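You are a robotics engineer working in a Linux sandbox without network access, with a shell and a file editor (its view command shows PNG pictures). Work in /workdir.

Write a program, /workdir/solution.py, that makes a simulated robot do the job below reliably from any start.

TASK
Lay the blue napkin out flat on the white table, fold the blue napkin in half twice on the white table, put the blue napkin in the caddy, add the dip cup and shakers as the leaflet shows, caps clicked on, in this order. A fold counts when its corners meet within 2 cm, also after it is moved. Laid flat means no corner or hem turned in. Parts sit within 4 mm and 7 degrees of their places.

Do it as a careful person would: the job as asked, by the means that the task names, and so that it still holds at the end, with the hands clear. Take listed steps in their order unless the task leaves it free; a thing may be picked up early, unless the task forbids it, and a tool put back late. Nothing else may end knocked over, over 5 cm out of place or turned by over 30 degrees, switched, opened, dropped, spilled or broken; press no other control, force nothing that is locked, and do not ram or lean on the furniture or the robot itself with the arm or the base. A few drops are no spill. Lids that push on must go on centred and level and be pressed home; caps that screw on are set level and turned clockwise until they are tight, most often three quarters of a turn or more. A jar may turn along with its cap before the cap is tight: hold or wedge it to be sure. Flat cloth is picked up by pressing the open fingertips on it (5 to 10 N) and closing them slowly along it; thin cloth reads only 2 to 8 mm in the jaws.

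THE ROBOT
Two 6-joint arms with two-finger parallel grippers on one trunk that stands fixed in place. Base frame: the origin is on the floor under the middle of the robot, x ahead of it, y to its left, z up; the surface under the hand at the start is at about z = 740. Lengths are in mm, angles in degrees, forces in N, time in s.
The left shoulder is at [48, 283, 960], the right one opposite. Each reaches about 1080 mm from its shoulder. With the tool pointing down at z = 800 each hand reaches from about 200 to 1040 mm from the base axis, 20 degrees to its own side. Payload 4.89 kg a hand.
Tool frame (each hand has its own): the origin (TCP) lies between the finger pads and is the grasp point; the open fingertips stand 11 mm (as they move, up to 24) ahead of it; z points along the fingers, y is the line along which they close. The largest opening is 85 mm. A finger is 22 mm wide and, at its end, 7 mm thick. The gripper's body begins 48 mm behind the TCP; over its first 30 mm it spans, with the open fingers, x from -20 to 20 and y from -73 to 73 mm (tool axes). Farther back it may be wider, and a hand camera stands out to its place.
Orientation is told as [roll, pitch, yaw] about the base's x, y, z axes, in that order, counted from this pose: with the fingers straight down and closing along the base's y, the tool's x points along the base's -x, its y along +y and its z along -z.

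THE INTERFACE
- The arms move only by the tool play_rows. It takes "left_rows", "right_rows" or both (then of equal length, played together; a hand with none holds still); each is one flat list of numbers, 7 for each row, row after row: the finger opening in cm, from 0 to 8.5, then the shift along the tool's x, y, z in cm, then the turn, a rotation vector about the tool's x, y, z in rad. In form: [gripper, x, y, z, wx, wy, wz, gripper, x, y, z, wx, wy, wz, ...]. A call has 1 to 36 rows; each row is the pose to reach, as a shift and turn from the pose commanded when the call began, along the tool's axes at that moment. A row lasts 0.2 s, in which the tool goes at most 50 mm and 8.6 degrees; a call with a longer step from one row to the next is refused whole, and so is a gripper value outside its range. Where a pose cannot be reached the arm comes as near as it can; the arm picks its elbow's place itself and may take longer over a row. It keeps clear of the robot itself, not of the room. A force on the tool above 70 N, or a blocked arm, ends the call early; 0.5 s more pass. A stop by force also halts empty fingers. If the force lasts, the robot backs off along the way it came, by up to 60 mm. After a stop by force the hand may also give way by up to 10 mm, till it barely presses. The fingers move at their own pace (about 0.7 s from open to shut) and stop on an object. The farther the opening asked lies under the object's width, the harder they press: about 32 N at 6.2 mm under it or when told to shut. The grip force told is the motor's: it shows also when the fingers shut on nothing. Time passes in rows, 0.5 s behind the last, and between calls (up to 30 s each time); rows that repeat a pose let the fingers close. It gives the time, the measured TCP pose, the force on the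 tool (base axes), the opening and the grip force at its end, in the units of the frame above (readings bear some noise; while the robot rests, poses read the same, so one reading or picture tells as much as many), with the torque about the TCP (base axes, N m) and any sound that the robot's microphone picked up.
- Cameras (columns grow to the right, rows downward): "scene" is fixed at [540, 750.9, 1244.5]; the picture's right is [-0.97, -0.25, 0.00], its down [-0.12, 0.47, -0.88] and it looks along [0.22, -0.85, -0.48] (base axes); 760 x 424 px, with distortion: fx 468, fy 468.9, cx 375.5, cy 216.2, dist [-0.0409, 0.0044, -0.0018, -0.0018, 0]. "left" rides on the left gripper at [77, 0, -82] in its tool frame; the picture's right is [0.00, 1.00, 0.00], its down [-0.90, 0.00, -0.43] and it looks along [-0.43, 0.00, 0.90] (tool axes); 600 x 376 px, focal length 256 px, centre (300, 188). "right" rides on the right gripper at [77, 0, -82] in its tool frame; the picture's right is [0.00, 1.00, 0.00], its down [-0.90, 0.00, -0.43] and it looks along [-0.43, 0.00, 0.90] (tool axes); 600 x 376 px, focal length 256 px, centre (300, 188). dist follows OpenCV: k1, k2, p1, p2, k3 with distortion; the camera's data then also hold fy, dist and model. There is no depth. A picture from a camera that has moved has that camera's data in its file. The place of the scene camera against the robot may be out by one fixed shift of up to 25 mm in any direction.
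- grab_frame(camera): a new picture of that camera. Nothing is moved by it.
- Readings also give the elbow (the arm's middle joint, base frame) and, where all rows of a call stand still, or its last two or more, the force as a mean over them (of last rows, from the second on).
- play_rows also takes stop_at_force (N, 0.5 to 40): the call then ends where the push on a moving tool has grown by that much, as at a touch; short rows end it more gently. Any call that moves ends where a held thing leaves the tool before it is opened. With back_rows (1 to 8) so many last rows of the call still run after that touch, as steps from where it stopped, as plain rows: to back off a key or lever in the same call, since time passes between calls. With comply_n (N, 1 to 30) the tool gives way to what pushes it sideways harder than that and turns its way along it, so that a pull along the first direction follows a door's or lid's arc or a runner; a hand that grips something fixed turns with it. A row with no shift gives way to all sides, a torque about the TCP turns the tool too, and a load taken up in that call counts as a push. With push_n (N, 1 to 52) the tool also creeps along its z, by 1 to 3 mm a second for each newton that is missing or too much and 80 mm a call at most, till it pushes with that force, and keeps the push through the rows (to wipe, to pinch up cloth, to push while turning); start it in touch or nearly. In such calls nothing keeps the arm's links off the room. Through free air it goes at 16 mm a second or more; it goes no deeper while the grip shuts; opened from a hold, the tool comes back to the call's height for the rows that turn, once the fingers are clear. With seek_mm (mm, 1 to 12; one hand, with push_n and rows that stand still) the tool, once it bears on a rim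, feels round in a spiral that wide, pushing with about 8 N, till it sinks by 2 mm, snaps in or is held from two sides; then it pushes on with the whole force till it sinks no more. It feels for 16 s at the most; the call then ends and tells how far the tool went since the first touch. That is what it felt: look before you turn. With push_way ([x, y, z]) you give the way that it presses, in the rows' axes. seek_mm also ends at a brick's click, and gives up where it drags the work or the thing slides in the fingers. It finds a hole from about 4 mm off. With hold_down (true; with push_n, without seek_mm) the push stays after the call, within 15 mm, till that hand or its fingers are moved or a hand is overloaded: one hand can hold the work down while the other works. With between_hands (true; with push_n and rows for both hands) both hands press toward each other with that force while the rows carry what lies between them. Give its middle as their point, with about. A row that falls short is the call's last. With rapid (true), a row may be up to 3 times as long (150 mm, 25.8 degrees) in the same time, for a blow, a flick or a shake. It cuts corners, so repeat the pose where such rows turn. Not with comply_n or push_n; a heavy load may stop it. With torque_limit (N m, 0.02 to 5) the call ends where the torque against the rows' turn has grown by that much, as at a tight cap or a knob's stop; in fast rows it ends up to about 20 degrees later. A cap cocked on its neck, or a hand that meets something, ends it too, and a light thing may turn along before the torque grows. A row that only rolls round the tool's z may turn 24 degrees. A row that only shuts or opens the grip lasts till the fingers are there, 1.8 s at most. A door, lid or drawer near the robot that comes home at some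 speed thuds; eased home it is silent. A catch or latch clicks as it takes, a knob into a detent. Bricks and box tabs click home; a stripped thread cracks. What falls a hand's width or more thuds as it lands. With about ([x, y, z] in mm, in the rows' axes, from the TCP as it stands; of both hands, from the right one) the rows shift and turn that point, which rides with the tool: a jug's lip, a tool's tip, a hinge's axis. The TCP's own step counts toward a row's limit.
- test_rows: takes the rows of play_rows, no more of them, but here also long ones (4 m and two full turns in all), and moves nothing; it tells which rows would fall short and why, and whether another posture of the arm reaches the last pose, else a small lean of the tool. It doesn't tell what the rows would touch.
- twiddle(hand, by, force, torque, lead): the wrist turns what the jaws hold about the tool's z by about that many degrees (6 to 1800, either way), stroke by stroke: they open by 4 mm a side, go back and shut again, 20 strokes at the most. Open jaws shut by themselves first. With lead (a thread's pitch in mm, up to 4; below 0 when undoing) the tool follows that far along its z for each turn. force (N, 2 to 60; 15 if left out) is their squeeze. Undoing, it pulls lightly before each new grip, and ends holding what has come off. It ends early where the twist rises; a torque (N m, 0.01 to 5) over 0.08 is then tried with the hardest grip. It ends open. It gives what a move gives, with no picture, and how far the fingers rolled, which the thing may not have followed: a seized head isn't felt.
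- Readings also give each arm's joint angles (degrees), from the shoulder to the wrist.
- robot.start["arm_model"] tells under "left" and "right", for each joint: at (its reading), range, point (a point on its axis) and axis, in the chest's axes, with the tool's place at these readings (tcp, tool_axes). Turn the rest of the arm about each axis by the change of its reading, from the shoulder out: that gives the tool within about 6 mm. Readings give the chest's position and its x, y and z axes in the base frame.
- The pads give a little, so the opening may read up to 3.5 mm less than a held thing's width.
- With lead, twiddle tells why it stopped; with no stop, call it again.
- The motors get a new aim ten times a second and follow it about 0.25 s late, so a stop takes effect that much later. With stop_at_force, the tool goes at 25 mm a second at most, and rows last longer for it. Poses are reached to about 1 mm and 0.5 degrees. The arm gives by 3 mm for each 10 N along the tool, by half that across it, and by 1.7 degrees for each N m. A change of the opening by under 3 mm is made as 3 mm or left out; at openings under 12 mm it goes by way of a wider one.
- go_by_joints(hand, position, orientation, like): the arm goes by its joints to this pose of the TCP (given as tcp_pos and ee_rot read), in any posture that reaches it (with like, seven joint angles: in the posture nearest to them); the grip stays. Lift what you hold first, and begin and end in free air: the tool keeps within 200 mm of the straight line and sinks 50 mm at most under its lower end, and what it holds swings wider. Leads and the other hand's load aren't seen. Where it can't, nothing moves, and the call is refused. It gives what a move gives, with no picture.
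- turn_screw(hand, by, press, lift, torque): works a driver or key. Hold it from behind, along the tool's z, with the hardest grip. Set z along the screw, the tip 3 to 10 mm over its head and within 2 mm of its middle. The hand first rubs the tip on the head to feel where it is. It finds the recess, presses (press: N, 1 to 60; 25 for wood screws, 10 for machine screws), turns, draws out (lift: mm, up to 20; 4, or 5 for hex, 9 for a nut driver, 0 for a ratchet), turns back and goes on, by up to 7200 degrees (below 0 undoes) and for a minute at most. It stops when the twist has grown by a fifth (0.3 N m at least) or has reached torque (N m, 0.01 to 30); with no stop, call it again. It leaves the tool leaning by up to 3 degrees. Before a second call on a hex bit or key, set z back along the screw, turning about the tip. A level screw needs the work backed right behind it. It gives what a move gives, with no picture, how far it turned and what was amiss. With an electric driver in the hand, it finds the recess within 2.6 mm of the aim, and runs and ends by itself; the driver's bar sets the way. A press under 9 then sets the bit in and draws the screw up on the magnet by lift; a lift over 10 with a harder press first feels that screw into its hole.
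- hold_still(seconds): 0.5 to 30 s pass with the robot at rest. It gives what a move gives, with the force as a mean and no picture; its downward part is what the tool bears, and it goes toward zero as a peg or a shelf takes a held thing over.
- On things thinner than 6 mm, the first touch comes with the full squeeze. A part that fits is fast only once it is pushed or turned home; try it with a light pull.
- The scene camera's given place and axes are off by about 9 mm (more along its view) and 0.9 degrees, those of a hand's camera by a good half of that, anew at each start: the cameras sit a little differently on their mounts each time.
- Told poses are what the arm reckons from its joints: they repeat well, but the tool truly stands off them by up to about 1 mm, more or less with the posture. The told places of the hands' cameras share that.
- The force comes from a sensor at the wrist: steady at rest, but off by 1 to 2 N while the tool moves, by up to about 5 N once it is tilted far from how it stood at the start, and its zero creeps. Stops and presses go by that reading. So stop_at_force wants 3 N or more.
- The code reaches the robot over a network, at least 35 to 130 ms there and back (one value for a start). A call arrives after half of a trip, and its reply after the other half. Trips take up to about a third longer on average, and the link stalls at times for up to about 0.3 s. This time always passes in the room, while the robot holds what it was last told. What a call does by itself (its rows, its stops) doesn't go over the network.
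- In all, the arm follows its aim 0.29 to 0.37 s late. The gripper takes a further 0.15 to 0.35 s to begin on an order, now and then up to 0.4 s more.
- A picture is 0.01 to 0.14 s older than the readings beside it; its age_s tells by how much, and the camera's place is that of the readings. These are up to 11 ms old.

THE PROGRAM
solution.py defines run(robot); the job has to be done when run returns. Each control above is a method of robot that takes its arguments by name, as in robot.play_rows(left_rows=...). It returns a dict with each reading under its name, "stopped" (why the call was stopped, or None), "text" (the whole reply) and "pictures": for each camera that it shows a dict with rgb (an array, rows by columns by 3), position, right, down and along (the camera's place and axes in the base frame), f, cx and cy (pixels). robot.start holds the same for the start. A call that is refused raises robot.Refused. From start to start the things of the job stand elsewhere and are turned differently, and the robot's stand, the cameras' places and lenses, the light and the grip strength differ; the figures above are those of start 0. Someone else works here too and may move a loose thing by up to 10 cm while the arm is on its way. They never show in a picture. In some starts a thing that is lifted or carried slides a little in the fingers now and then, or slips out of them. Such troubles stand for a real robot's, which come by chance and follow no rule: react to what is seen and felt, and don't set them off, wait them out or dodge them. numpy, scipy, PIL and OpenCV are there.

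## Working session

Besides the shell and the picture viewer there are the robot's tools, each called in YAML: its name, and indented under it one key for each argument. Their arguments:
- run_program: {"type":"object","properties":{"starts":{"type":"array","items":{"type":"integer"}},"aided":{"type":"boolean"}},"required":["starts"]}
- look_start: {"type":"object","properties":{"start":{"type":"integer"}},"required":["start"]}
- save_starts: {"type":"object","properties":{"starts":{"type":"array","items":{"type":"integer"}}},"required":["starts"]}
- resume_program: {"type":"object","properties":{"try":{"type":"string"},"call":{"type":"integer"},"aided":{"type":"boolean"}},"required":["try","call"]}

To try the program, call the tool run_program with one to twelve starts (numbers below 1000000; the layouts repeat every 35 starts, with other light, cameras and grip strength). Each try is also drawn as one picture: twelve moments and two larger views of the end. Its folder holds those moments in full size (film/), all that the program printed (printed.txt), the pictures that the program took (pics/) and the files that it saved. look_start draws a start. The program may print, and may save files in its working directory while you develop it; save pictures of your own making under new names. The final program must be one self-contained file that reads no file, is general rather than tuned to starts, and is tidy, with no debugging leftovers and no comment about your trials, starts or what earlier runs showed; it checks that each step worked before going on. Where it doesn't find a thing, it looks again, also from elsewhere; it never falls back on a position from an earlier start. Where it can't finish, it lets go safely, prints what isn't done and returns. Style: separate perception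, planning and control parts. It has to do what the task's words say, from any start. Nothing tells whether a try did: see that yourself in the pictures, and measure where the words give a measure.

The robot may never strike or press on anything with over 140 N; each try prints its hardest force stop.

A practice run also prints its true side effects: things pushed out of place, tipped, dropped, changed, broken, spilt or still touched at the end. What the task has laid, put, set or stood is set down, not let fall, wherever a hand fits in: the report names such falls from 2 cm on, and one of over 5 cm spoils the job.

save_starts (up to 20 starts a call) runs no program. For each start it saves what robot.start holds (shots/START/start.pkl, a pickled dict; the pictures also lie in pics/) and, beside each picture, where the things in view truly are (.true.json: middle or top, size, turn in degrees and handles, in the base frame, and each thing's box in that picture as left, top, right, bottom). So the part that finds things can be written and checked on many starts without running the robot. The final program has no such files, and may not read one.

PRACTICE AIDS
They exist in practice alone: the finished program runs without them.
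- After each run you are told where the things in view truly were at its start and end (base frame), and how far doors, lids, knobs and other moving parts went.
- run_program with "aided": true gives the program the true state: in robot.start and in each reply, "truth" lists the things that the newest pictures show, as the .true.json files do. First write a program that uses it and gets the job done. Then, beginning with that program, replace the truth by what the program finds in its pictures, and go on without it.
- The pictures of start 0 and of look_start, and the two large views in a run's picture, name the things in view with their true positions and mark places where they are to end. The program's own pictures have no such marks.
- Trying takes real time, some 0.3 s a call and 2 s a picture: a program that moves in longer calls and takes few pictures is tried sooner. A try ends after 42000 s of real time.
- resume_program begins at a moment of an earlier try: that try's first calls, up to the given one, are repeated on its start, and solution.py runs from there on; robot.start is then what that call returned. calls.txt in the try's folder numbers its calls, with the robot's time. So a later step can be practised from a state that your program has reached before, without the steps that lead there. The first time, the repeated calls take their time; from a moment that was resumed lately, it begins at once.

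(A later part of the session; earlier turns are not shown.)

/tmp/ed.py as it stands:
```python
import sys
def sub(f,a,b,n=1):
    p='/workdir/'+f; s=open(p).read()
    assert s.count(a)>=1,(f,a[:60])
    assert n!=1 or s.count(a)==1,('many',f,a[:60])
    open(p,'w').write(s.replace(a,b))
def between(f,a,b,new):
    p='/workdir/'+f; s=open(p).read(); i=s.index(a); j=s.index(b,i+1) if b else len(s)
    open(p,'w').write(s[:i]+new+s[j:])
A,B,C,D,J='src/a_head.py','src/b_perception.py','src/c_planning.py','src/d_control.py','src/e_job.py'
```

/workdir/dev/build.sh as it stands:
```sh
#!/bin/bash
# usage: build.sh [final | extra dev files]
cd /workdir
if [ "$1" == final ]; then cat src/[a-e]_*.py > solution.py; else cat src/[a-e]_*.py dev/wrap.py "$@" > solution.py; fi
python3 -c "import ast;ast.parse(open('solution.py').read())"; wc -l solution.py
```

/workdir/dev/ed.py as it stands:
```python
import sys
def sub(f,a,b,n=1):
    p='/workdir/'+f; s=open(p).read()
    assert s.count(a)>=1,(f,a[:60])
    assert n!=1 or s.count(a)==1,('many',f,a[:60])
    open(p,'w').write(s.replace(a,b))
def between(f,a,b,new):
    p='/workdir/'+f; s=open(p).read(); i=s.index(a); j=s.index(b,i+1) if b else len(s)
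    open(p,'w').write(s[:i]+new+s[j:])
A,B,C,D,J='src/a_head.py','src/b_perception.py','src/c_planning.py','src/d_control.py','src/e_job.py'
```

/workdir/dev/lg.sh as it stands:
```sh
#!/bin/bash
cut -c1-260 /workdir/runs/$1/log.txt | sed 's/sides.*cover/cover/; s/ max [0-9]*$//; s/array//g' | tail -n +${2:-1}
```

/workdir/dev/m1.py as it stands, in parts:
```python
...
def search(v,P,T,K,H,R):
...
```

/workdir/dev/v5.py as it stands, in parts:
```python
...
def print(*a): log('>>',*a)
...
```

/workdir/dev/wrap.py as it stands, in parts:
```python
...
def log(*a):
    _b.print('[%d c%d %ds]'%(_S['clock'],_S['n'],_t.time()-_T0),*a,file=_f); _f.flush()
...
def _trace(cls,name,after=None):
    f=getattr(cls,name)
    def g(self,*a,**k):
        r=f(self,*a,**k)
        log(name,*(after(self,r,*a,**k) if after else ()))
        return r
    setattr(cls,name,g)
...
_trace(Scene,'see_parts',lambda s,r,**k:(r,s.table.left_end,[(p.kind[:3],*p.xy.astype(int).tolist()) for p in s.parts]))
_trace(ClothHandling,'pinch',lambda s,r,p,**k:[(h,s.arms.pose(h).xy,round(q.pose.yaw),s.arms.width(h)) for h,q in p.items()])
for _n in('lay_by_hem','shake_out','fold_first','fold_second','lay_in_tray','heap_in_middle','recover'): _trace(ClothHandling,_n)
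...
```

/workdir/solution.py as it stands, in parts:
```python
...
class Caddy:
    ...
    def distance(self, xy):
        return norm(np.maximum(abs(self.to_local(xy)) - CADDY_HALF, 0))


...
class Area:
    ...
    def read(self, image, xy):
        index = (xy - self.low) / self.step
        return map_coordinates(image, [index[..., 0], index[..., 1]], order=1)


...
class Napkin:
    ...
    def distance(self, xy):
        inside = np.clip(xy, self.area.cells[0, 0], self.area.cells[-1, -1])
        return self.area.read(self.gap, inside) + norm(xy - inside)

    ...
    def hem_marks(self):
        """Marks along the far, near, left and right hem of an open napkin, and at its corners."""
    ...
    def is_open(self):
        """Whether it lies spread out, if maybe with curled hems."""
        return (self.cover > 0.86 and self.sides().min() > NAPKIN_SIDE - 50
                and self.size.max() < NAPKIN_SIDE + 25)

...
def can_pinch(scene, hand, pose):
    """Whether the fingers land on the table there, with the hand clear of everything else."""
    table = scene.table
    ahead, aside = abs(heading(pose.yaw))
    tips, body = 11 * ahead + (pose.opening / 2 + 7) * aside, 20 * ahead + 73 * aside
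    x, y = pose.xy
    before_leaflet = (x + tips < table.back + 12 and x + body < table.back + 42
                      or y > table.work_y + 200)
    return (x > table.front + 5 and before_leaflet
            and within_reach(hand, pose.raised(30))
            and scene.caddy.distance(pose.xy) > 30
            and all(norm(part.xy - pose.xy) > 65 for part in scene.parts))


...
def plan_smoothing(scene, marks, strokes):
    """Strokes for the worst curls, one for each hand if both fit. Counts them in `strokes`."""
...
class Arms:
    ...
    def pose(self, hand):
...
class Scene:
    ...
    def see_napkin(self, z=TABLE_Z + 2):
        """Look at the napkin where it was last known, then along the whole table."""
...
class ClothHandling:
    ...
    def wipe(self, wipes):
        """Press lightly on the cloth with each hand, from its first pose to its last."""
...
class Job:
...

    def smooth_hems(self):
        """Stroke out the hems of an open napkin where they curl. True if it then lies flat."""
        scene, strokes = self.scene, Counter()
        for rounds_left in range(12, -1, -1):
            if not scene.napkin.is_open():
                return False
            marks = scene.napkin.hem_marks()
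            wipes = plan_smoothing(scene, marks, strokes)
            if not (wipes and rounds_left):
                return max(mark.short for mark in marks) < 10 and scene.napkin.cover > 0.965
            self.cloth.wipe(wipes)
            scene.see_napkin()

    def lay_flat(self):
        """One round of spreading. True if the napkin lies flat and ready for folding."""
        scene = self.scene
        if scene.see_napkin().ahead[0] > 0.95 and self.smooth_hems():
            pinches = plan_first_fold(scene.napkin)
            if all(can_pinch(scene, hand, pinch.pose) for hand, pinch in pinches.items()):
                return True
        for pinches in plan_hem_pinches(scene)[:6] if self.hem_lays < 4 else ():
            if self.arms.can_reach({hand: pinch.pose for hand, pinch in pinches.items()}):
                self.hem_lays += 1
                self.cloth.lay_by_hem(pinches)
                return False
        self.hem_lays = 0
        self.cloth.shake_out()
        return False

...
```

run_program:
  starts: [100,101,102,104,108,112,115,116,117,118,120,121]
  aided: true

```text
start 100: the program ran to its end; ended at 506 s after 239 calls; force stops 0; side effects: taster napkin is still touched; picture: runs/037_start100/film.png
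truly, at the start (base frame, mm): blue napkin middle [856.0, 215.0, 757.0], its own corners [[769.0, 270.0, 741.0], [764.0, 172.0, 749.0], [953.0, 227.0, 741.0], [931.0, 311.0, 741.0]], 23% lying open; white table top [820.0, -55.0, 740.0], turned 0.0 degrees; caddy top [657.0, -365.0, 745.0], turned -90.0 degrees; salt shaker middle [676.0, 42.0, 775.0], turned -88.0 degrees; pepper shaker middle [656.0, 410.0, 775.0], turned -115.0 degrees; dip cup middle [564.0, 221.0, 762.0], turned 8.0 degrees; shaker cap middle [714.0, 309.0, 748.0], turned 143.0 degrees; shaker cap middle [612.0, 140.0, 748.0], turned 12.0 degrees; caddy middle [689.0, -365.0, 754.0], turned -90.0 degrees; caddy leaflet middle [975.0, -102.0, 873.0], turned -82.0 degrees
truly, at the end (base frame, mm): blue napkin middle [677.0, 18.0, 743.0], its own corners [[543.0, 197.0, 751.0], [839.0, 168.0, 745.0], [812.0, -166.0, 747.0], [514.0, -134.0, 741.0]], 89% lying open; white table top [820.0, -55.0, 740.0], turned 0.0 degrees; salt shaker middle [562.0, 414.0, 775.0], turned -89.0 degrees; pepper shaker middle [656.0, 410.0, 775.0], turned -115.0 degrees; dip cup middle [561.0, 318.0, 762.0], turned 6.0 degrees; shaker cap middle [801.0, 354.0, 748.0], turned 12.0 degrees; caddy middle [689.0, -365.0, 754.0], turned -90.0 degrees; caddy leaflet middle [975.0, -102.0, 873.0], turned -82.0 degrees
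EXC

start 101: the program ran to its end; ended at 560 s after 253 calls; force stops 0; side effects: taster napkin is still touched; picture: runs/037_start101/film.png
truly, at the start (base frame, mm): blue napkin middle [849.0, 117.0, 756.0], its own corners [[755.0, 172.0, 741.0], [761.0, 80.0, 756.0], [922.0, 51.0, 741.0], [872.0, 218.0, 741.0]], 26% lying open; white table top [820.0, -155.0, 740.0], turned 0.0 degrees; caddy top [657.0, -465.0, 745.0], turned -90.0 degrees; salt shaker middle [695.0, 255.0, 775.0], turned -107.0 degrees; pepper shaker middle [687.0, 183.0, 775.0], turned 160.0 degrees; dip cup middle [695.0, -22.0, 762.0], turned -18.0 degrees; shaker cap middle [574.0, 228.0, 748.0], turned 27.0 degrees; shaker cap middle [640.0, 91.0, 748.0], turned -9.0 degrees; caddy middle [689.0, -465.0, 754.0], turned -90.0 degrees
truly, at the end (base frame, mm): blue napkin middle [681.0, -100.0, 743.0], its own corners [[832.0, -269.0, 747.0], [825.0, 61.0, 753.0], [531.0, 70.0, 741.0], [532.0, -267.0, 742.0]], 92% lying open; white table top [820.0, -155.0, 740.0], turned 0.0 degrees; salt shaker middle [695.0, 255.0, 775.0], turned -107.0 degrees; pepper shaker middle [687.0, 183.0, 775.0], turned 160.0 degrees; shaker cap middle [789.0, 254.0, 748.0], turned -9.0 degrees; caddy middle [689.0, -465.0, 754.0], turned -90.0 degrees; caddy leaflet middle [978.0, -302.0, 873.0], turned -82.0 degrees
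EXC

start 102: the program ran to its end; ended at 438 s after 199 calls; force stops 0; side effects: taster napkin is still touched; picture: runs/037_start102/film.png
truly, at the start (base frame, mm): blue napkin middle [845.0, 236.0, 759.0], its own corners [[761.0, 290.0, 741.0], [733.0, 201.0, 750.0], [912.0, 183.0, 741.0], [893.0, 331.0, 741.0]], 24% lying open; white table top [820.0, -55.0, 740.0], turned 0.0 degrees; caddy top [657.0, -365.0, 745.0], turned -90.0 degrees; salt shaker middle [575.0, 215.0, 775.0], turned -52.0 degrees; pepper shaker middle [559.0, 335.0, 775.0], turned -168.0 degrees; dip cup middle [604.0, 139.0, 762.0], turned 154.0 degrees; shaker cap middle [692.0, 187.0, 748.0], turned -78.0 degrees; shaker cap middle [638.0, 431.0, 748.0], turned -155.0 degrees; caddy middle [689.0, -365.0, 754.0], turned -90.0 degrees; caddy leaflet middle [963.0, -95.0, 873.0], turned -86.0 degrees
truly, at the end (base frame, mm): blue napkin middle [679.0, 3.0, 743.0], its own corners [[527.0, -166.0, 742.0], [529.0, 167.0, 744.0], [830.0, 170.0, 751.0], [826.0, -163.0, 751.0]], 88% lying open; white table top [820.0, -55.0, 740.0], turned 0.0 degrees; caddy top [657.0, -365.0, 745.0], turned -90.0 degrees; salt shaker middle [659.0, 316.0, 775.0], turned -52.0 degrees; pepper shaker middle [559.0, 335.0, 775.0], turned -168.0 degrees; dip cup middle [839.0, 377.0, 762.0], turned 154.0 degrees; shaker cap middle [743.0, 378.0, 748.0], turned -78.0 degrees; shaker cap middle [638.0, 431.0, 748.0], turned -155.0 degrees; caddy middle [689.0, -365.0, 754.0], turned -90.0 degrees; caddy leaflet middle [966.0, -96.0, 873.0], turned -87.0 degrees
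EXC

start 104: the program ran to its end; ended at 569 s after 282 calls; force stops 0; side effects: taster napkin is still touched; picture: runs/037_start104/film.png
truly, at the start (base frame, mm): blue napkin middle [846.0, 382.0, 759.0], its own corners [[720.0, 398.0, 741.0], [763.0, 318.0, 766.0], [948.0, 364.0, 741.0], [846.0, 492.0, 741.0]], 29% lying open; white table top [820.0, 45.0, 740.0], turned 0.0 degrees; caddy top [657.0, -265.0, 745.0], turned -90.0 degrees; salt shaker middle [564.0, 271.0, 775.0], turned -88.0 degrees; pepper shaker middle [557.0, 454.0, 775.0], turned -64.0 degrees; dip cup middle [651.0, 345.0, 762.0], turned -50.0 degrees; shaker cap middle [693.0, 542.0, 748.0], turned 9.0 degrees; shaker cap middle [747.0, 413.0, 748.0], turned -114.0 degrees; caddy middle [689.0, -265.0, 754.0], turned -90.0 degrees; caddy leaflet middle [983.0, -90.0, 873.0], turned -80.0 degrees
truly, at the end (base frame, mm): blue napkin middle [693.0, 85.0, 743.0], its own corners [[842.0, 251.0, 755.0], [840.0, -74.0, 756.0], [546.0, -86.0, 741.0], [547.0, 247.0, 741.0]], 89% lying open; white table top [820.0, 45.0, 740.0], turned 0.0 degrees; pepper shaker middle [557.0, 454.0, 775.0], turned -64.0 degrees; shaker cap middle [739.0, 422.0, 748.0], turned -125.0 degrees; caddy middle [689.0, -265.0, 754.0], turned -90.0 degrees; caddy leaflet middle [983.0, -90.0, 873.0], turned -80.0 degrees
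EXC

start 108: the program ran to its end; ended at 299 s after 145 calls; force stops 0; side effects: taster napkin is still touched; picture: runs/037_start108/film.png
truly, at the start (base frame, mm): blue napkin middle [796.0, 136.0, 757.0], its own corners [[706.0, 178.0, 741.0], [705.0, 79.0, 752.0], [851.0, 62.0, 741.0], [832.0, 231.0, 741.0]], 25% lying open; white table top [820.0, -105.0, 740.0], turned 0.0 degrees; caddy top [657.0, -415.0, 745.0], turned -90.0 degrees; salt shaker middle [846.0, 278.0, 775.0], turned 5.0 degrees; pepper shaker middle [553.0, 413.0, 775.0], turned 178.0 degrees; dip cup middle [670.0, 398.0, 762.0], turned -56.0 degrees; shaker cap middle [578.0, 220.0, 748.0], turned -108.0 degrees; shaker cap middle [607.0, 93.0, 748.0], turned 56.0 degrees
truly, at the end (base frame, mm): blue napkin middle [691.0, -62.0, 743.0], its own corners [[838.0, 112.0, 748.0], [543.0, 98.0, 741.0], [546.0, -234.0, 741.0], [843.0, -224.0, 753.0]], 89% lying open; white table top [820.0, -105.0, 740.0], turned 0.0 degrees; salt shaker middle [846.0, 278.0, 775.0], turned 5.0 degrees; pepper shaker middle [553.0, 413.0, 775.0], turned 178.0 degrees; dip cup middle [670.0, 398.0, 762.0], turned -56.0 degrees; shaker cap middle [576.0, 269.0, 748.0], turned -108.0 degrees; shaker cap middle [673.0, 269.0, 748.0], turned 56.0 degrees; caddy middle [689.0, -415.0, 754.0], turned -90.0 degrees; caddy leaflet middle [964.0, -237.0, 873.0], turned -84.0 degrees
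EXC

start 112: the program ran to its end; ended at 631 s after 289 calls; force stops 0; side effects: taster napkin is still touched; picture: runs/037_start112/film.png
truly, at the start (base frame, mm): blue napkin middle [855.0, 162.0, 758.0], its own corners [[762.0, 220.0, 741.0], [758.0, 122.0, 744.0], [927.0, 119.0, 744.0], [933.0, 250.0, 741.0]], 22% lying open; white table top [820.0, -105.0, 740.0], turned 0.0 degrees; caddy top [657.0, -415.0, 745.0], turned -90.0 degrees; salt shaker middle [744.0, 384.0, 775.0], turned -15.0 degrees; pepper shaker middle [643.0, 82.0, 775.0], turned -155.0 degrees; dip cup middle [581.0, 405.0, 762.0], turned -1.0 degrees; shaker cap middle [618.0, -35.0, 748.0], turned -106.0 degrees; shaker cap middle [759.0, 447.0, 748.0], turned 0.0 degrees; caddy middle [689.0, -415.0, 754.0], turned -90.0 degrees
truly, at the end (base frame, mm): blue napkin middle [688.0, -19.0, 743.0], its own corners [[847.0, -179.0, 745.0], [830.0, 153.0, 741.0], [533.0, 142.0, 741.0], [545.0, -191.0, 741.0]], 89% lying open; white table top [820.0, -105.0, 740.0], turned 0.0 degrees; caddy top [657.0, -415.0, 745.0], turned -90.0 degrees; salt shaker middle [744.0, 384.0, 775.0], turned -15.0 degrees; pepper shaker middle [645.0, 267.0, 775.0], turned -155.0 degrees; dip cup middle [581.0, 405.0, 762.0], turned -1.0 degrees; shaker cap middle [550.0, 268.0, 748.0], turned -106.0 degrees; shaker cap middle [759.0, 447.0, 748.0], turned 0.0 degrees; caddy middle [689.0, -415.0, 754.0], turned -90.0 degrees; caddy leaflet middle [1003.0, -124.0, 873.0], turned -93.0 degrees
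EXC

start 115: the program ran to its end; ended at 707 s after 318 calls; force stops 0; side effects: taster napkin is still touched; picture: runs/037_start115/film.png
truly, at the start (base frame, mm): blue napkin middle [797.0, 195.0, 756.0], its own corners [[691.0, 247.0, 741.0], [696.0, 144.0, 741.0], [863.0, 151.0, 741.0], [845.0, 300.0, 741.0]], 23% lying open; white table top [820.0, -55.0, 740.0], turned 0.0 degrees; caddy top [657.0, -365.0, 745.0], turned -90.0 degrees; salt shaker middle [709.0, 419.0, 775.0], turned -170.0 degrees; pepper shaker middle [616.0, 208.0, 775.0], turned -40.0 degrees; dip cup middle [658.0, 280.0, 762.0], turned -16.0 degrees; shaker cap middle [629.0, 452.0, 748.0], turned 171.0 degrees; shaker cap middle [557.0, 324.0, 748.0], turned 167.0 degrees; caddy middle [689.0, -365.0, 754.0], turned -90.0 degrees
truly, at the end (base frame, mm): blue napkin middle [658.0, -16.0, 743.0], its own corners [[809.0, -185.0, 750.0], [808.0, 146.0, 741.0], [507.0, 152.0, 746.0], [509.0, -181.0, 742.0]], 90% lying open; white table top [820.0, -55.0, 740.0], turned 0.0 degrees; caddy top [658.0, -389.0, 745.0], turned -88.0 degrees; salt shaker middle [709.0, 419.0, 775.0], turned -170.0 degrees; pepper shaker middle [751.0, 329.0, 775.0], turned -40.0 degrees; dip cup middle [656.0, 316.0, 762.0], turned -16.0 degrees; shaker cap middle [629.0, 452.0, 748.0], turned 171.0 degrees; shaker cap middle [557.0, 324.0, 748.0], turned 167.0 degrees; caddy middle [690.0, -388.0, 754.0], turned -88.0 degrees; caddy leaflet middle [1006.0, -158.0, 873.0], turned -89.0 degrees
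EXC

start 116: the program ran to its end; ended at 295 s after 143 calls; force stops 0; side effects: taster napkin is still touched; picture: runs/037_start116/film.png
truly, at the start (base frame, mm): blue napkin middle [859.0, 220.0, 756.0], its own corners [[752.0, 279.0, 741.0], [776.0, 166.0, 741.0], [929.0, 152.0, 741.0], [915.0, 324.0, 742.0]], 25% lying open; white table top [820.0, -55.0, 740.0], turned 0.0 degrees; caddy top [657.0, -365.0, 745.0], turned -90.0 degrees; salt shaker middle [714.0, 103.0, 775.0], turned 162.0 degrees; pepper shaker middle [724.0, 339.0, 775.0], turned -174.0 degrees; dip cup middle [580.0, 348.0, 762.0], turned -99.0 degrees; shaker cap middle [634.0, 436.0, 748.0], turned 76.0 degrees; shaker cap middle [664.0, 228.0, 748.0], turned 31.0 degrees; caddy middle [689.0, -365.0, 754.0], turned -90.0 degrees
truly, at the end (base frame, mm): blue napkin middle [679.0, -9.0, 743.0], its own corners [[830.0, 161.0, 746.0], [530.0, 153.0, 741.0], [528.0, -177.0, 741.0], [828.0, -174.0, 748.0]], 92% lying open; white table top [820.0, -55.0, 740.0], turned 0.0 degrees; caddy top [657.0, -365.0, 745.0], turned -90.0 degrees; salt shaker middle [753.0, 438.0, 775.0], turned 162.0 degrees; pepper shaker middle [724.0, 339.0, 775.0], turned -174.0 degrees; dip cup middle [580.0, 348.0, 762.0], turned -99.0 degrees; shaker cap middle [634.0, 436.0, 748.0], turned 76.0 degrees; shaker cap middle [823.0, 354.0, 748.0], turned 31.0 degrees; caddy middle [689.0, -365.0, 754.0], turned -90.0 degrees; caddy leaflet middle [979.0, -119.0, 873.0], turned -93.0 degrees
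EXC

start 117: the program ran to its end; ended at 471 s after 220 calls; force stops 0; side effects: taster napkin is still touched; picture: runs/037_start117/film.png
truly, at the start (base frame, mm): blue napkin middle [830.0, 210.0, 758.0], its own corners [[736.0, 257.0, 741.0], [730.0, 156.0, 755.0], [926.0, 158.0, 741.0], [888.0, 310.0, 741.0]], 26% lying open; white table top [820.0, -55.0, 740.0], turned 0.0 degrees; caddy top [657.0, -365.0, 745.0], turned -90.0 degrees; salt shaker middle [794.0, 356.0, 775.0], turned 93.0 degrees; pepper shaker middle [671.0, 239.0, 775.0], turned -53.0 degrees; dip cup middle [621.0, 85.0, 762.0], turned -42.0 degrees; shaker cap middle [596.0, 250.0, 748.0], turned -22.0 degrees; shaker cap middle [568.0, 457.0, 748.0], turned 17.0 degrees; caddy middle [689.0, -365.0, 754.0], turned -90.0 degrees
truly, at the end (base frame, mm): blue napkin middle [679.0, -5.0, 743.0], its own corners [[829.0, 161.0, 747.0], [819.0, -171.0, 754.0], [531.0, -163.0, 743.0], [536.0, 165.0, 741.0]], 87% lying open; white table top [820.0, -55.0, 740.0], turned 0.0 degrees; salt shaker middle [794.0, 356.0, 775.0], turned 93.0 degrees; pepper shaker middle [694.0, 330.0, 775.0], turned -54.0 degrees; dip cup middle [670.0, 438.0, 762.0], turned -42.0 degrees; shaker cap middle [599.0, 318.0, 748.0], turned -22.0 degrees; shaker cap middle [568.0, 457.0, 748.0], turned 17.0 degrees; caddy middle [689.0, -365.0, 754.0], turned -90.0 degrees; caddy leaflet middle [1012.0, -189.0, 873.0], turned -90.0 degrees
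EXC

start 118: the program ran to its end; ended at 474 s after 214 calls; force stops 0; side effects: taster napkin is still touched; picture: runs/037_start118/film.png
truly, at the start (base frame, mm): blue napkin middle [885.0, 180.0, 757.0], its own corners [[794.0, 221.0, 741.0], [781.0, 131.0, 741.0], [1001.0, 177.0, 741.0], [981.0, 273.0, 741.0]], 24% lying open; white table top [820.0, -105.0, 740.0], turned 0.0 degrees; caddy top [657.0, -415.0, 745.0], turned -90.0 degrees; salt shaker middle [721.0, 399.0, 775.0], turned -64.0 degrees; pepper shaker middle [915.0, 354.0, 775.0], turned -24.0 degrees; dip cup middle [777.0, 311.0, 762.0], turned -147.0 degrees; shaker cap middle [558.0, 268.0, 748.0], turned 41.0 degrees; shaker cap middle [604.0, 119.0, 748.0], turned -138.0 degrees; caddy middle [689.0, -415.0, 754.0], turned -90.0 degrees; caddy leaflet middle [1005.0, -179.0, 873.0], turned -94.0 degrees
truly, at the end (base frame, mm): blue napkin middle [688.0, -100.0, 743.0], its own corners [[837.0, 62.0, 754.0], [827.0, -264.0, 752.0], [534.0, -264.0, 741.0], [544.0, 70.0, 743.0]], 90% lying open; white table top [820.0, -105.0, 740.0], turned 0.0 degrees; caddy top [657.0, -415.0, 745.0], turned -90.0 degrees; salt shaker middle [721.0, 399.0, 775.0], turned -64.0 degrees; pepper shaker middle [915.0, 354.0, 775.0], turned -24.0 degrees; dip cup middle [777.0, 311.0, 762.0], turned -147.0 degrees; shaker cap middle [558.0, 268.0, 748.0], turned 41.0 degrees; shaker cap middle [656.0, 268.0, 748.0], turned -138.0 degrees; caddy middle [689.0, -415.0, 754.0], turned -90.0 degrees; caddy leaflet middle [1005.0, -179.0, 873.0], turned -94.0 degrees
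EXC

start 120: the program ran to its end; ended at 351 s after 180 calls; force stops 0; side effects: taster napkin is still touched; picture: runs/037_start120/film.png
truly, at the start (base frame, mm): blue napkin middle [830.0, 260.0, 758.0], its own corners [[736.0, 307.0, 741.0], [730.0, 206.0, 755.0], [926.0, 208.0, 741.0], [888.0, 360.0, 741.0]], 26% lying open; white table top [820.0, -5.0, 740.0], turned 0.0 degrees; caddy top [657.0, -315.0, 745.0], turned -90.0 degrees; salt shaker middle [729.0, 132.0, 775.0], turned 12.0 degrees; pepper shaker middle [610.0, 223.0, 775.0], turned -84.0 degrees; dip cup middle [633.0, 431.0, 762.0], turned 11.0 degrees; shaker cap middle [911.0, 399.0, 748.0], turned -161.0 degrees; shaker cap middle [640.0, 321.0, 748.0], turned -174.0 degrees; caddy middle [689.0, -315.0, 754.0], turned -90.0 degrees; caddy leaflet middle [1039.0, -66.0, 873.0], turned -89.0 degrees
truly, at the end (base frame, mm): blue napkin middle [686.0, 64.0, 743.0], its own corners [[830.0, -110.0, 749.0], [842.0, 219.0, 750.0], [543.0, 236.0, 745.0], [533.0, -92.0, 741.0]], 89% lying open; white table top [820.0, -5.0, 740.0], turned 0.0 degrees; caddy top [657.0, -315.0, 745.0], turned -90.0 degrees; salt shaker middle [828.0, 439.0, 775.0], turned 11.0 degrees; pepper shaker middle [730.0, 403.0, 775.0], turned -83.0 degrees; dip cup middle [633.0, 431.0, 762.0], turned 11.0 degrees; shaker cap middle [911.0, 399.0, 748.0], turned -161.0 degrees; shaker cap middle [549.0, 369.0, 748.0], turned -174.0 degrees; caddy middle [689.0, -315.0, 754.0], turned -90.0 degrees; caddy leaflet middle [1039.0, -66.0, 873.0], turned -89.0 degrees
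EXC

start 121: the program ran to its end; ended at 400 s after 181 calls; force stops 0; side effects: taster napkin is still touched; picture: runs/037_start121/film.png
truly, at the start (base frame, mm): blue napkin middle [798.0, 276.0, 760.0], its own corners [[702.0, 318.0, 741.0], [736.0, 210.0, 742.0], [832.0, 316.0, 781.0], [831.0, 375.0, 741.0]], 21% lying open; white table top [820.0, -5.0, 740.0], turned 0.0 degrees; caddy top [657.0, -315.0, 745.0], turned -90.0 degrees; salt shaker middle [629.0, 223.0, 775.0], turned -9.0 degrees; pepper shaker middle [655.0, 430.0, 775.0], turned -70.0 degrees; dip cup middle [880.0, 410.0, 762.0], turned 117.0 degrees; shaker cap middle [656.0, 329.0, 748.0], turned 29.0 degrees; shaker cap middle [727.0, 389.0, 748.0], turned 155.0 degrees; caddy middle [689.0, -315.0, 754.0], turned -90.0 degrees; caddy leaflet middle [955.0, -138.0, 873.0], turned -91.0 degrees
truly, at the end (base frame, mm): blue napkin middle [680.0, 47.0, 743.0], its own corners [[541.0, 221.0, 741.0], [529.0, -110.0, 741.0], [828.0, -127.0, 747.0], [831.0, 209.0, 751.0]], 90% lying open; white table top [820.0, -5.0, 740.0], turned 0.0 degrees; salt shaker middle [550.0, 488.0, 775.0], turned -9.0 degrees; pepper shaker middle [655.0, 430.0, 775.0], turned -70.0 degrees; dip cup middle [880.0, 410.0, 762.0], turned 117.0 degrees; shaker cap middle [560.0, 366.0, 748.0], turned 30.0 degrees; shaker cap middle [727.0, 389.0, 748.0], turned 155.0 degrees; caddy middle [689.0, -315.0, 754.0], turned -90.0 degrees; caddy leaflet middle [955.0, -138.0, 873.0], turned -91.0 degrees
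EXC
```

```bash
cd /workdir; tail -8 runs/037_start100/log.txt | cut -c1-200; dev/lg.sh 037_start115 | cut -c1-170 | head -70; cat dev/fake.py | head -40
```

```text
    self.pinch(pinches, V.get('force', 7) if depth < 230 else 7)
    ~~~~~~~~~~^^^^^^^^^^^^^^^^^^^^^^^^^^^^^^^^^^^^^^^^^^^^^^^^^^
  File "solution.py", line 1735, in g
    log(name,*(after(self,r,*a,**k) if after else ()))
               ~~~~~^^^^^^^^^^^^^^^
TypeError: <lambda>() takes 3 positional arguments but 4 were given

[506 c239 818s] END TRUE open 0.89 top 763 K [[543, 197, 751], [839, 168, 745], [812, -166, 747], [514, -134, 741]] near [297, 297, 300, 300] max 452
[34 c18 24s] calibrate Caddy(middle=([ 689.2, -365.7]), angle=np.float64(-0.18196122550912724)) Table(front=np.float64(503.1632421990374), left_end=None, work_y=np.float6
[44 c23 30s] napkin [804.2 199.2] size [231.7 168.1] ang 16 cover 0.226 TRUE open 0.23 top 793 K [[691, 247, 741], [696, 144, 741], [863, 151, 741], [845, 300, 741]] near
[54 c28 37s] napkin [804.5 192.4] size [227.3 179.3] ang 17 cover 0.217 TRUE open 0.23 top 793 K [[691, 247, 741], [696, 144, 741], [863, 151, 741], [845, 300, 741]] near
[71 c41 69s] see_parts True 569.2661724590325 [('sha', 630, 452), ('dip', 659, 281), ('pep', 617, 210), ('sha', 557, 325), ('sal', 709, 419)]
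[80 c43 76s] pinpoint dip cup [659.6 281.3] err[1.6 1.3] z762 tilt0
[97 c53 88s] set_down left dip cup [656.2 317.3] -80 err[0.2 1.3] z762 tilt0
[100 c55 91s] pinpoint pepper shaker [616.9 209. ] err[0.9 1. ] z775 tilt0
[115 c62 102s] set_down left pepper shaker [752.2 329.3] 0 err[1.2 0.3] z775 tilt0
[119 c66 106s] napkin [804.8 192.5] size [227.3 179.1] ang 17 cover 0.217 TRUE open 0.23 top 793 K [[691, 247, 741], [696, 144, 741], [863, 151, 741], [845, 300, 741]] ne
[137 c79 131s] see_parts True 569.2661724590325 [('sha', 630, 452), ('sha', 557, 324), ('dip', 657, 317), ('sal', 709, 419), ('pep', 752, 329)]
[147 c83 138s] napkin [804.8 192.6] size [227.9 179.6] ang 17 cover 0.217 TRUE open 0.23 top 793 K [[691, 247, 741], [696, 144, 741], [863, 151, 741], [845, 300, 741]] ne
[162 c89 171s] pinch ('left', ([709.8, 155.9]), -52, 2.0)
[175 c94 232s] napkin [656.2  47.5] size [147.2 417.4] ang 7 cover 0.357 TRUE open 0.37 top 787 K [[589, -2, 753], [662, 232, 760], [735, 17, 742], [670, -162, 744]] near
[192 c99 332s] pinch ('right', ([599.2,   9.8]), -77, 2.0)
[197 c101 363s] pull_taut 251
[207 c104 413s] shake_out
[215 c109 420s] napkin [758.2 -47.5] size [270.7 276.4] ang 18 cover 0.465 TRUE open 0.48 top 773 K [[832, -144, 760], [820, 112, 757], [585, 40, 741], [680, -142, 752]] 
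[231 c115 453s] pinch ('left', ([ 685.6, -167. ]), -34, 1.6)
[244 c120 497s] napkin [678.7  29.6] size [183.7 424. ] ang -16 cover 0.428 TRUE open 0.43 top 776 K [[652, 24, 741], [632, -173, 755], [673, 73, 741], [638, 224, 757]] n
[254 c125 536s] pinch ('right', ([743.1, -23.7]), 67, 2.0)
[260 c127 560s] pull_taut 280
[268 c130 593s] shake_out
[277 c135 599s] napkin [744.4 -52. ] size [286.1 304.5] ang 16 cover 0.603 TRUE open 0.61 top 768 K [[729, -162, 741], [643, -203, 755], [571, 46, 741], [806, 128, 749]] 
[295 c142 638s] pinch ('left', ([815.1, 107.9]), 15, 2.3) ('right', ([605.7,  39.4]), 15, 2.0)
[300 c144 660s] pull_taut 227
[308 c147 692s] lay_by_hem
[318 c152 700s] napkin [689.   -0.6] size [333.3 285.9] ang -4 cover 0.816 TRUE open 0.81 top 770 K [[533, 82, 746], [520, -118, 741], [839, -152, 754], [821, 97, 763]] n
[340 c159 753s] pinch ('left', ([ 549.4, -120.7]), -6, 1.6) ('right', ([ 811.3, -139. ]), -6, 2.0)
[345 c161 779s] pull_taut 270
[354 c164 807s] lay_by_hem
[363 c169 814s] napkin [691.5 -11.8] size [331.3 329.4] ang 3 cover 0.906 TRUE open 0.91 top 758 K [[518, 145, 742], [829, 142, 753], [864, -165, 748], [555, -182, 744]] 
[369 c170 817s]    marks far [ 8  9  9  4  3 12] near [11  3  3  3  3  1] left [2 3 4 1] right [18 20 20 16] corners [ 5 14 14  2]
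[381 c175 837s] wipe ('right', ([ 668. , -122.6]), ([ 670.1, -141.9]), 6) ('left', ([819.6, 128.3]), ([817.5, 125.9]), -40)
[389 c180 843s] napkin [698.9 -16.9] size [337.6 324.3] ang 5 cover 0.917 TRUE open 0.92 top 758 K [[527, 131, 743], [844, 153, 753], [875, -157, 744], [557, -192, 743]] 
[393 c181 846s]    marks far [3 7 9 5 4 4] near [6 4 2 4 5 6] left [2 1 2 1] right [17 16 15 15] corners [ 5  5 14  6]
[404 c186 866s] wipe ('right', ([ 603.1, -146.9]), ([ 604.3, -160.2]), 5)
[409 c190 870s] napkin [693.1 -46.5] size [339.2 328.1] ang 11 cover 0.916 TRUE open 0.92 top 753 K [[504, 88, 743], [821, 140, 753], [880, -158, 741], [566, -235, 745]] 
[413 c191 872s]    marks far [4 6 7 3 2 2] near [5 3 2 2 3 3] left [2 2 7 4] right [11 18 20 19] corners [7 5 8 4]
[424 c196 887s] wipe ('right', ([ 752.6, -145.6]), ([ 756. , -164.4]), 10) ('left', ([711. ,  86.6]), ([710.7,  88.6]), 10)
[432 c201 892s] napkin [693.1 -52.7] size [335.6 323.1] ang 10 cover 0.918 TRUE open 0.92 top 753 K [[509, 83, 743], [824, 128, 753], [882, -170, 741], [566, -238, 744]] 
[436 c202 894s]    marks far [1 5 7 5 4 4] near [5 3 3 5 6 6] left [2 2 1 1] right [16 18 15 15] corners [ 6  4 13  6]
[448 c207 911s] wipe ('right', ([ 829.5, -154.1]), ([ 831.4, -164.6]), 10) ('left', ([549.1,  65.8]), ([547.1,  65.4]), -80)
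[456 c212 917s] napkin [696.7 -64.5] size [334.5 326.5] ang 7 cover 0.916 TRUE open 0.92 top 754 K [[506, 76, 741], [831, 110, 753], [882, -194, 741], [565, -242, 742]] n
[460 c213 919s]    marks far [2 6 9 5 2 1] near [4 3 1 3 3 1] left [2 3 4 0] right [18 21 19 14] corners [ 5  3 14  2]
[475 c218 949s] wipe ('right', ([ 584. , -217.4]), ([ 579. , -224.1]), -37)
[480 c222 953s] napkin [686.2 -77.2] size [336.4 329. ] ang 8 cover 0.929 TRUE open 0.93 top 753 K [[498, 65, 741], [824, 97, 753], [870, -198, 741], [552, -261, 743]] ne
[484 c223 956s]    marks far [-2  5  7  3  2  0] near [3 0 1 3 2 1] left [0 1 4 1] right [13 15 18 19] corners [8 3 9 1]
[495 c228 975s] wipe ('right', ([ 818.4, -179. ]), ([ 820.9, -195.9]), 8)
[500 c232 979s] napkin [ 701.9 -100.6] size [336.5 323.2] ang 2 cover 0.905 TRUE open 0.91 top 755 K [[530, 57, 741], [857, 54, 753], [872, -227, 741], [552, -268, 741]] 
[505 c233 981s]    marks far [-1  6  7  3  2  1] near [4 1 1 4 3 1] left [1 2 3 1] right [17 25 25 24] corners [14  3 13  2]
[517 c239 1006s] wipe ('left', ([571.1,   3.6]), ([548.1,   3.6]), 0) ('right', ([ 574., -218.]), ([ 548.1, -218. ]), 0)
[525 c244 1012s] napkin [ 680.  -103.1] size [337.3 325.6] ang 1 cover 0.913 TRUE open 0.92 top 755 K [[510, 59, 742], [837, 53, 753], [849, -232, 741], [526, -269, 744]]
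[529 c245 1014s]    marks far [-3  5  7  3  0  0] near [ 3  0 -1  3  1  0] left [2 3 4 2] right [15 19 23 24] corners [13  3 10  3]
[540 c250 1031s] wipe ('right', ([ 725.4, -210.2]), ([ 725.9, -224.8]), 2)
[544 c254 1035s] napkin [ 682.8 -117.3] size [330.9 325.3] ang 0 cover 0.904 TRUE open 0.90 top 756 K [[513, 44, 742], [839, 38, 753], [845, -246, 741], [531, -281, 742]]
[548 c255 1037s]    marks far [ 3 10  9  6  3  1] near [7 3 3 5 3 2] left [1 1 3 2] right [16 19 20 23] corners [17  5 15  2]
[562 c260 1060s] wipe ('right', ([ 809.1, -219.4]), ([ 807.1, -219.5]), 93)
[568 c264 1064s] napkin [ 684.8 -115.9] size [336.6 324.2] ang 2 cover 0.919 TRUE open 0.92 top 755 K [[514, 44, 742], [840, 39, 753], [854, -250, 741], [533, -283, 743]]
[572 c265 1067s]    marks far [-2 -1  4  2  2  2] near [3 0 0 3 2 1] left [1 2 4 2] right [16 19 22 23] corners [11  4 11  2]
[584 c271 1090s] pinch ('left', ([814.1,  29. ]), 1, 2.0) ('right', ([548. ,  28.9]), 1, 2.0)
[588 c272 1106s] pull_taut 268
[596 c275 1130s] lay_by_hem
[606 c280 1136s] napkin [676.3  -2.7] size [326.3 336.2] ang -1 cover 0.941 TRUE open 0.94 top 755 K [[832, -170, 755], [841, 145, 746], [518, 165, 748], [514, -160, 741]
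[609 c281 1138s]    marks far [12 14  6  4  6 14] near [ 3 11  7  7  8  5] left [0 2 3 1] right [0 1 4 3] corners [ 8 11  6 -3]
[626 c286 1169s] wipe ('left', ([801.9, 137.9]), ([810.6, 137.4]), -93) ('right', ([ 800.5, -120.4]), ([ 808. , -120.7]), 88)
[636 c291 1176s] napkin [681.3  -3.6] size [334.3 335.7] ang -0 cover 0.962 TRUE open 0.95 top 754 K [[847, -171, 751], [848, 154, 741], [519, 163, 749], [518, -161, 741]
[640 c292 1178s]    marks far [4 3 0 4 4 3] near [3 9 4 5 8 4] left [0 1 1 2] right [ 1  2  3 -1] corners [ 0  8  7 -3]
[654 c297 1202s] wipe ('right', ([ 556.5, -111.4]), ([ 554.5, -111.3]), 88) ('left', ([556.2, 115.2]), ([554.2, 115.3]), -92)
[664 c302 1208s] napkin [672.2  -2.6] size [334. 336.] ang 0 cover 0.972 TRUE open 0.96 top 753 K [[840, -169, 751], [837, 158, 741], [505, 163, 745], [511, -163, 741]] n
[668 c303 1211s]    marks far [3 2 0 3 3 1] near [2 2 3 5 2 0] left [1 1 1 1] right [1 2 6 0] corners [ 0  5  7 -3]
# offline smoke test of the planners on saved pictures
import pickle,glob,time
exec(''.join(open(f).read() for f in sorted(glob.glob('/workdir/src/[a-e]_*.py'))))
np.set_printoptions(precision=0,suppress=True,linewidth=220)
class S: pass
for f in sorted(glob.glob('runs/009*/e_tri.pkl')+glob.glob('runs/010*/e_tri.pkl')+glob.glob('runs/010*/j_flat.pkl')):
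    p=pickle.load(open(f,'rb')); ty=[t for t in p['truth'] if t['name']=='white table'][0]['top'][1]
    s=S(); s.table=Table(504,ty+620,ty+48); s.caddy=Caddy(vec(689,ty-310),0); s.parts=[]
    t=time.time(); s.napkin=n=find_napkin([View('left',p,np.zeros(6))],Area((496,ty-370),(1040,ty+470)))
    P=plan_hem_pinches(s)
    print(f[5:],n.is_flat(),len(n.hems()),len(P),P and [(q.pose.xy,round(q.pose.yaw)) for q in P[0].values()],'%.1f'%(time.time()-t))
    plan_tip_pinch(s,'left',side_corner_merit(n,vec(660,ty+290))); plan_first_fold(s); plan_second_fold(n,1); plan_scoop(n,740)
s.parts=[Part(CUP,vec(600,ty+100)),Part(SALT,vec(620,ty+260)),Part(CAP,vec(700,ty+400))]
t=time.time(); y=plan_grip_yaw(s,s.parts[0]); g=plan_parking(s,s.parts[0],y); print(y,g,plan_relay(s,s.parts[0],y),plan_carry(s,s.parts[0],'left',g,y)[1],time.time()-t)
print(viewing_pose(vec(690,-340),420,5),made_reachable('left',Pose(vec(660,-305),1205)))
```

```bash
cd /workdir && cat > dev/sm.py <<'E'
import re,sys,glob,numpy as np
for f in sorted(sum((glob.glob('/workdir/runs/%s_start*/log.txt'%p) for p in sys.argv[1:]),[])):
    s=f.split('/')[-2][9:]+':'; cov=''
    for l in open(f):
        w=l.split('] ',1)[-1]
        if w.startswith('napkin'): cov=re.search(r'cover (\S+)',w)[1]
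        if w.strip().startswith('marks'):
            g=[np.array(x.split(),int) for x in re.findall(r'\[([^\]]*)\]',w)]
            s+=' %s(%d,%d)'%(cov[2:] if cov[0]=='0' else '1k',max(np.median(x) for x in g[:4]),max(x.max() for x in g))
        for k,c in(('shake_out',' S'),('lay_by_hem',' H'),('fold_first',' F1'),('heap_in',' heap'),('>> trying',' !'),('>> CYCLE',' !!')):
            if w.startswith(k): s+=c
    print(s)
E
python3 dev/sm.py 037 035
```

```text
100: S H H H H S H H H 933(6,13) 947(7,9) 952(5,7) 953(4,6) 957(4,8) 969(3,6) 969(2,4) F1 heap S H 960(4,11) 976(1,5) F1
104: heap S H 954(4,19) 954(7,17) 963(3,16) 964(4,17) 963(3,17) 969(4,16) 965(2,17) 968(3,16) H 963(2,13) 985(1,4) F1 heap S H H 953(6,12) ! ! S ! ! S H !!
108: S H 958(6,14) 967(2,14) 954(3,28) 970(3,9) 984(1,4) F1 heap ! ! H H H 918(12,26) 918(31,43) 924(14,23) 905(12,17) H 929(13,18) 939(12,22) 947(12,12) 968(2,12) 973(2,5) F1
112: S ! H 901(15,20) 907(12,15) 898(12,15) 910(13,16) 907(14,16) 875(19,20) 891(16,18) 876(18,20) 929(14,16) 916(14,18) 929(17,18) 908(20,25) 890(26,28) H 956(9,13) 958(6,15) 966(4,10) 975(2,6) 978(2,4) F1 ! heap S H 895(21,23) 897(23,24) 896(23,25) 973(3,5) F1
116: S H H H 959(8,13) 979(1,6) F1 !! heap S H 928(13,19) 942(10,12) 965(3,5) H 890(24,27) 902(21,23) 952(5,13) 973(2,8) 970(2,6) 968(3,4) F1
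121: S H H 860(27,29) H H S ! ! heap S 981(1,15) 980(1,15) 995(1,5) !! ! ! ! ! !!
100: S H 865(25,27) 883(26,28) H 870(25,25) 864(21,26) 861(21,29) 944(12,14) 950(7,9) 976(2,5)
101: S H 970(7,14) 967(8,13) 964(3,24) 970(2,17) 963(3,24) 970(3,14) 970(3,14) H 914(21,25) 911(22,25) 976(2,8) 986(1,5)
102: ! H H 936(11,12) 960(8,11) 975(1,7) 968(3,8) 978(2,6)
104: heap S H 967(2,12) 922(15,20) 941(10,19) 912(14,32) 905(16,31) 916(16,32) H 962(5,17) 978(1,5)
108: S H 962(6,11) 974(2,4)
112: S H 873(27,28) 928(14,22) 940(9,15) 953(7,12) 946(7,41) 961(3,7) 963(3,6) H 903(21,24) 962(3,15) 962(3,9) 946(7,23) 956(4,19) 952(5,23) 976(1,4)
115: S S H H 906(19,20) 917(15,17) 916(18,20) 918(15,18) 916(18,21) 929(16,19) 905(24,25) 913(21,24) 904(19,23) 919(20,23) H 941(9,14) 962(4,9) 972(2,7) 974(2,6)
116: S H 969(3,9) 977(2,3)
117: ! H H H H 932(8,11) 961(3,8) 969(3,6)
118: S H 913(22,23) 915(21,22) 911(22,23) 915(21,22) 906(22,24) 904(22,23) 969(3,7) 973(2,5)
120: S H H 961(6,9) 953(4,13) 974(2,4)
121: S S H 986(2,8) 990(1,6)
```

```bash
cd /workdir && python3 - <<'E'
exec(open('/workdir/dev/ed.py').read())
sub('dev/wrap.py',"_trace(ClothHandling,'pinch',lambda s,r,p,**k:","_trace(ClothHandling,'pinch',lambda s,r,p,*a,**k:")
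sub(C,"scene.caddy.distance(pose.xy) > 30","scene.caddy.distance(pose.xy) > pose.opening / 2 + 22")
between(J,"    def smooth_hems(self):","    def lay_flat(self):",'''    def smooth_hems(self):
        """Stroke out the hems of an open napkin where they curl. True if it then lies flat."""
        scene, strokes, covers = self.scene, Counter(), []
        while scene.napkin.is_open():
            covers.append(scene.napkin.cover)
            marks = scene.napkin.hem_marks()
            wipes = plan_smoothing(scene, marks, strokes)
            gaining = len(covers) <= 4 or max(covers[-4:]) > max(covers[:-4]) + 0.004
            dragged_off = abs(scene.napkin.middle[1] - scene.table.work_y) > 65
            if not (wipes and gaining) or dragged_off:
                return max(mark.short for mark in marks) < 9 and covers[-1] > 0.965
            self.cloth.wipe(wipes)
            scene.see_napkin()
        return False

''')
E
dev/build.sh dev/v5.py; python3 -m pyflakes solution.py 2>&1 | head
```

```text
1816 solution.py
python3.13: No module named pyflakes
```

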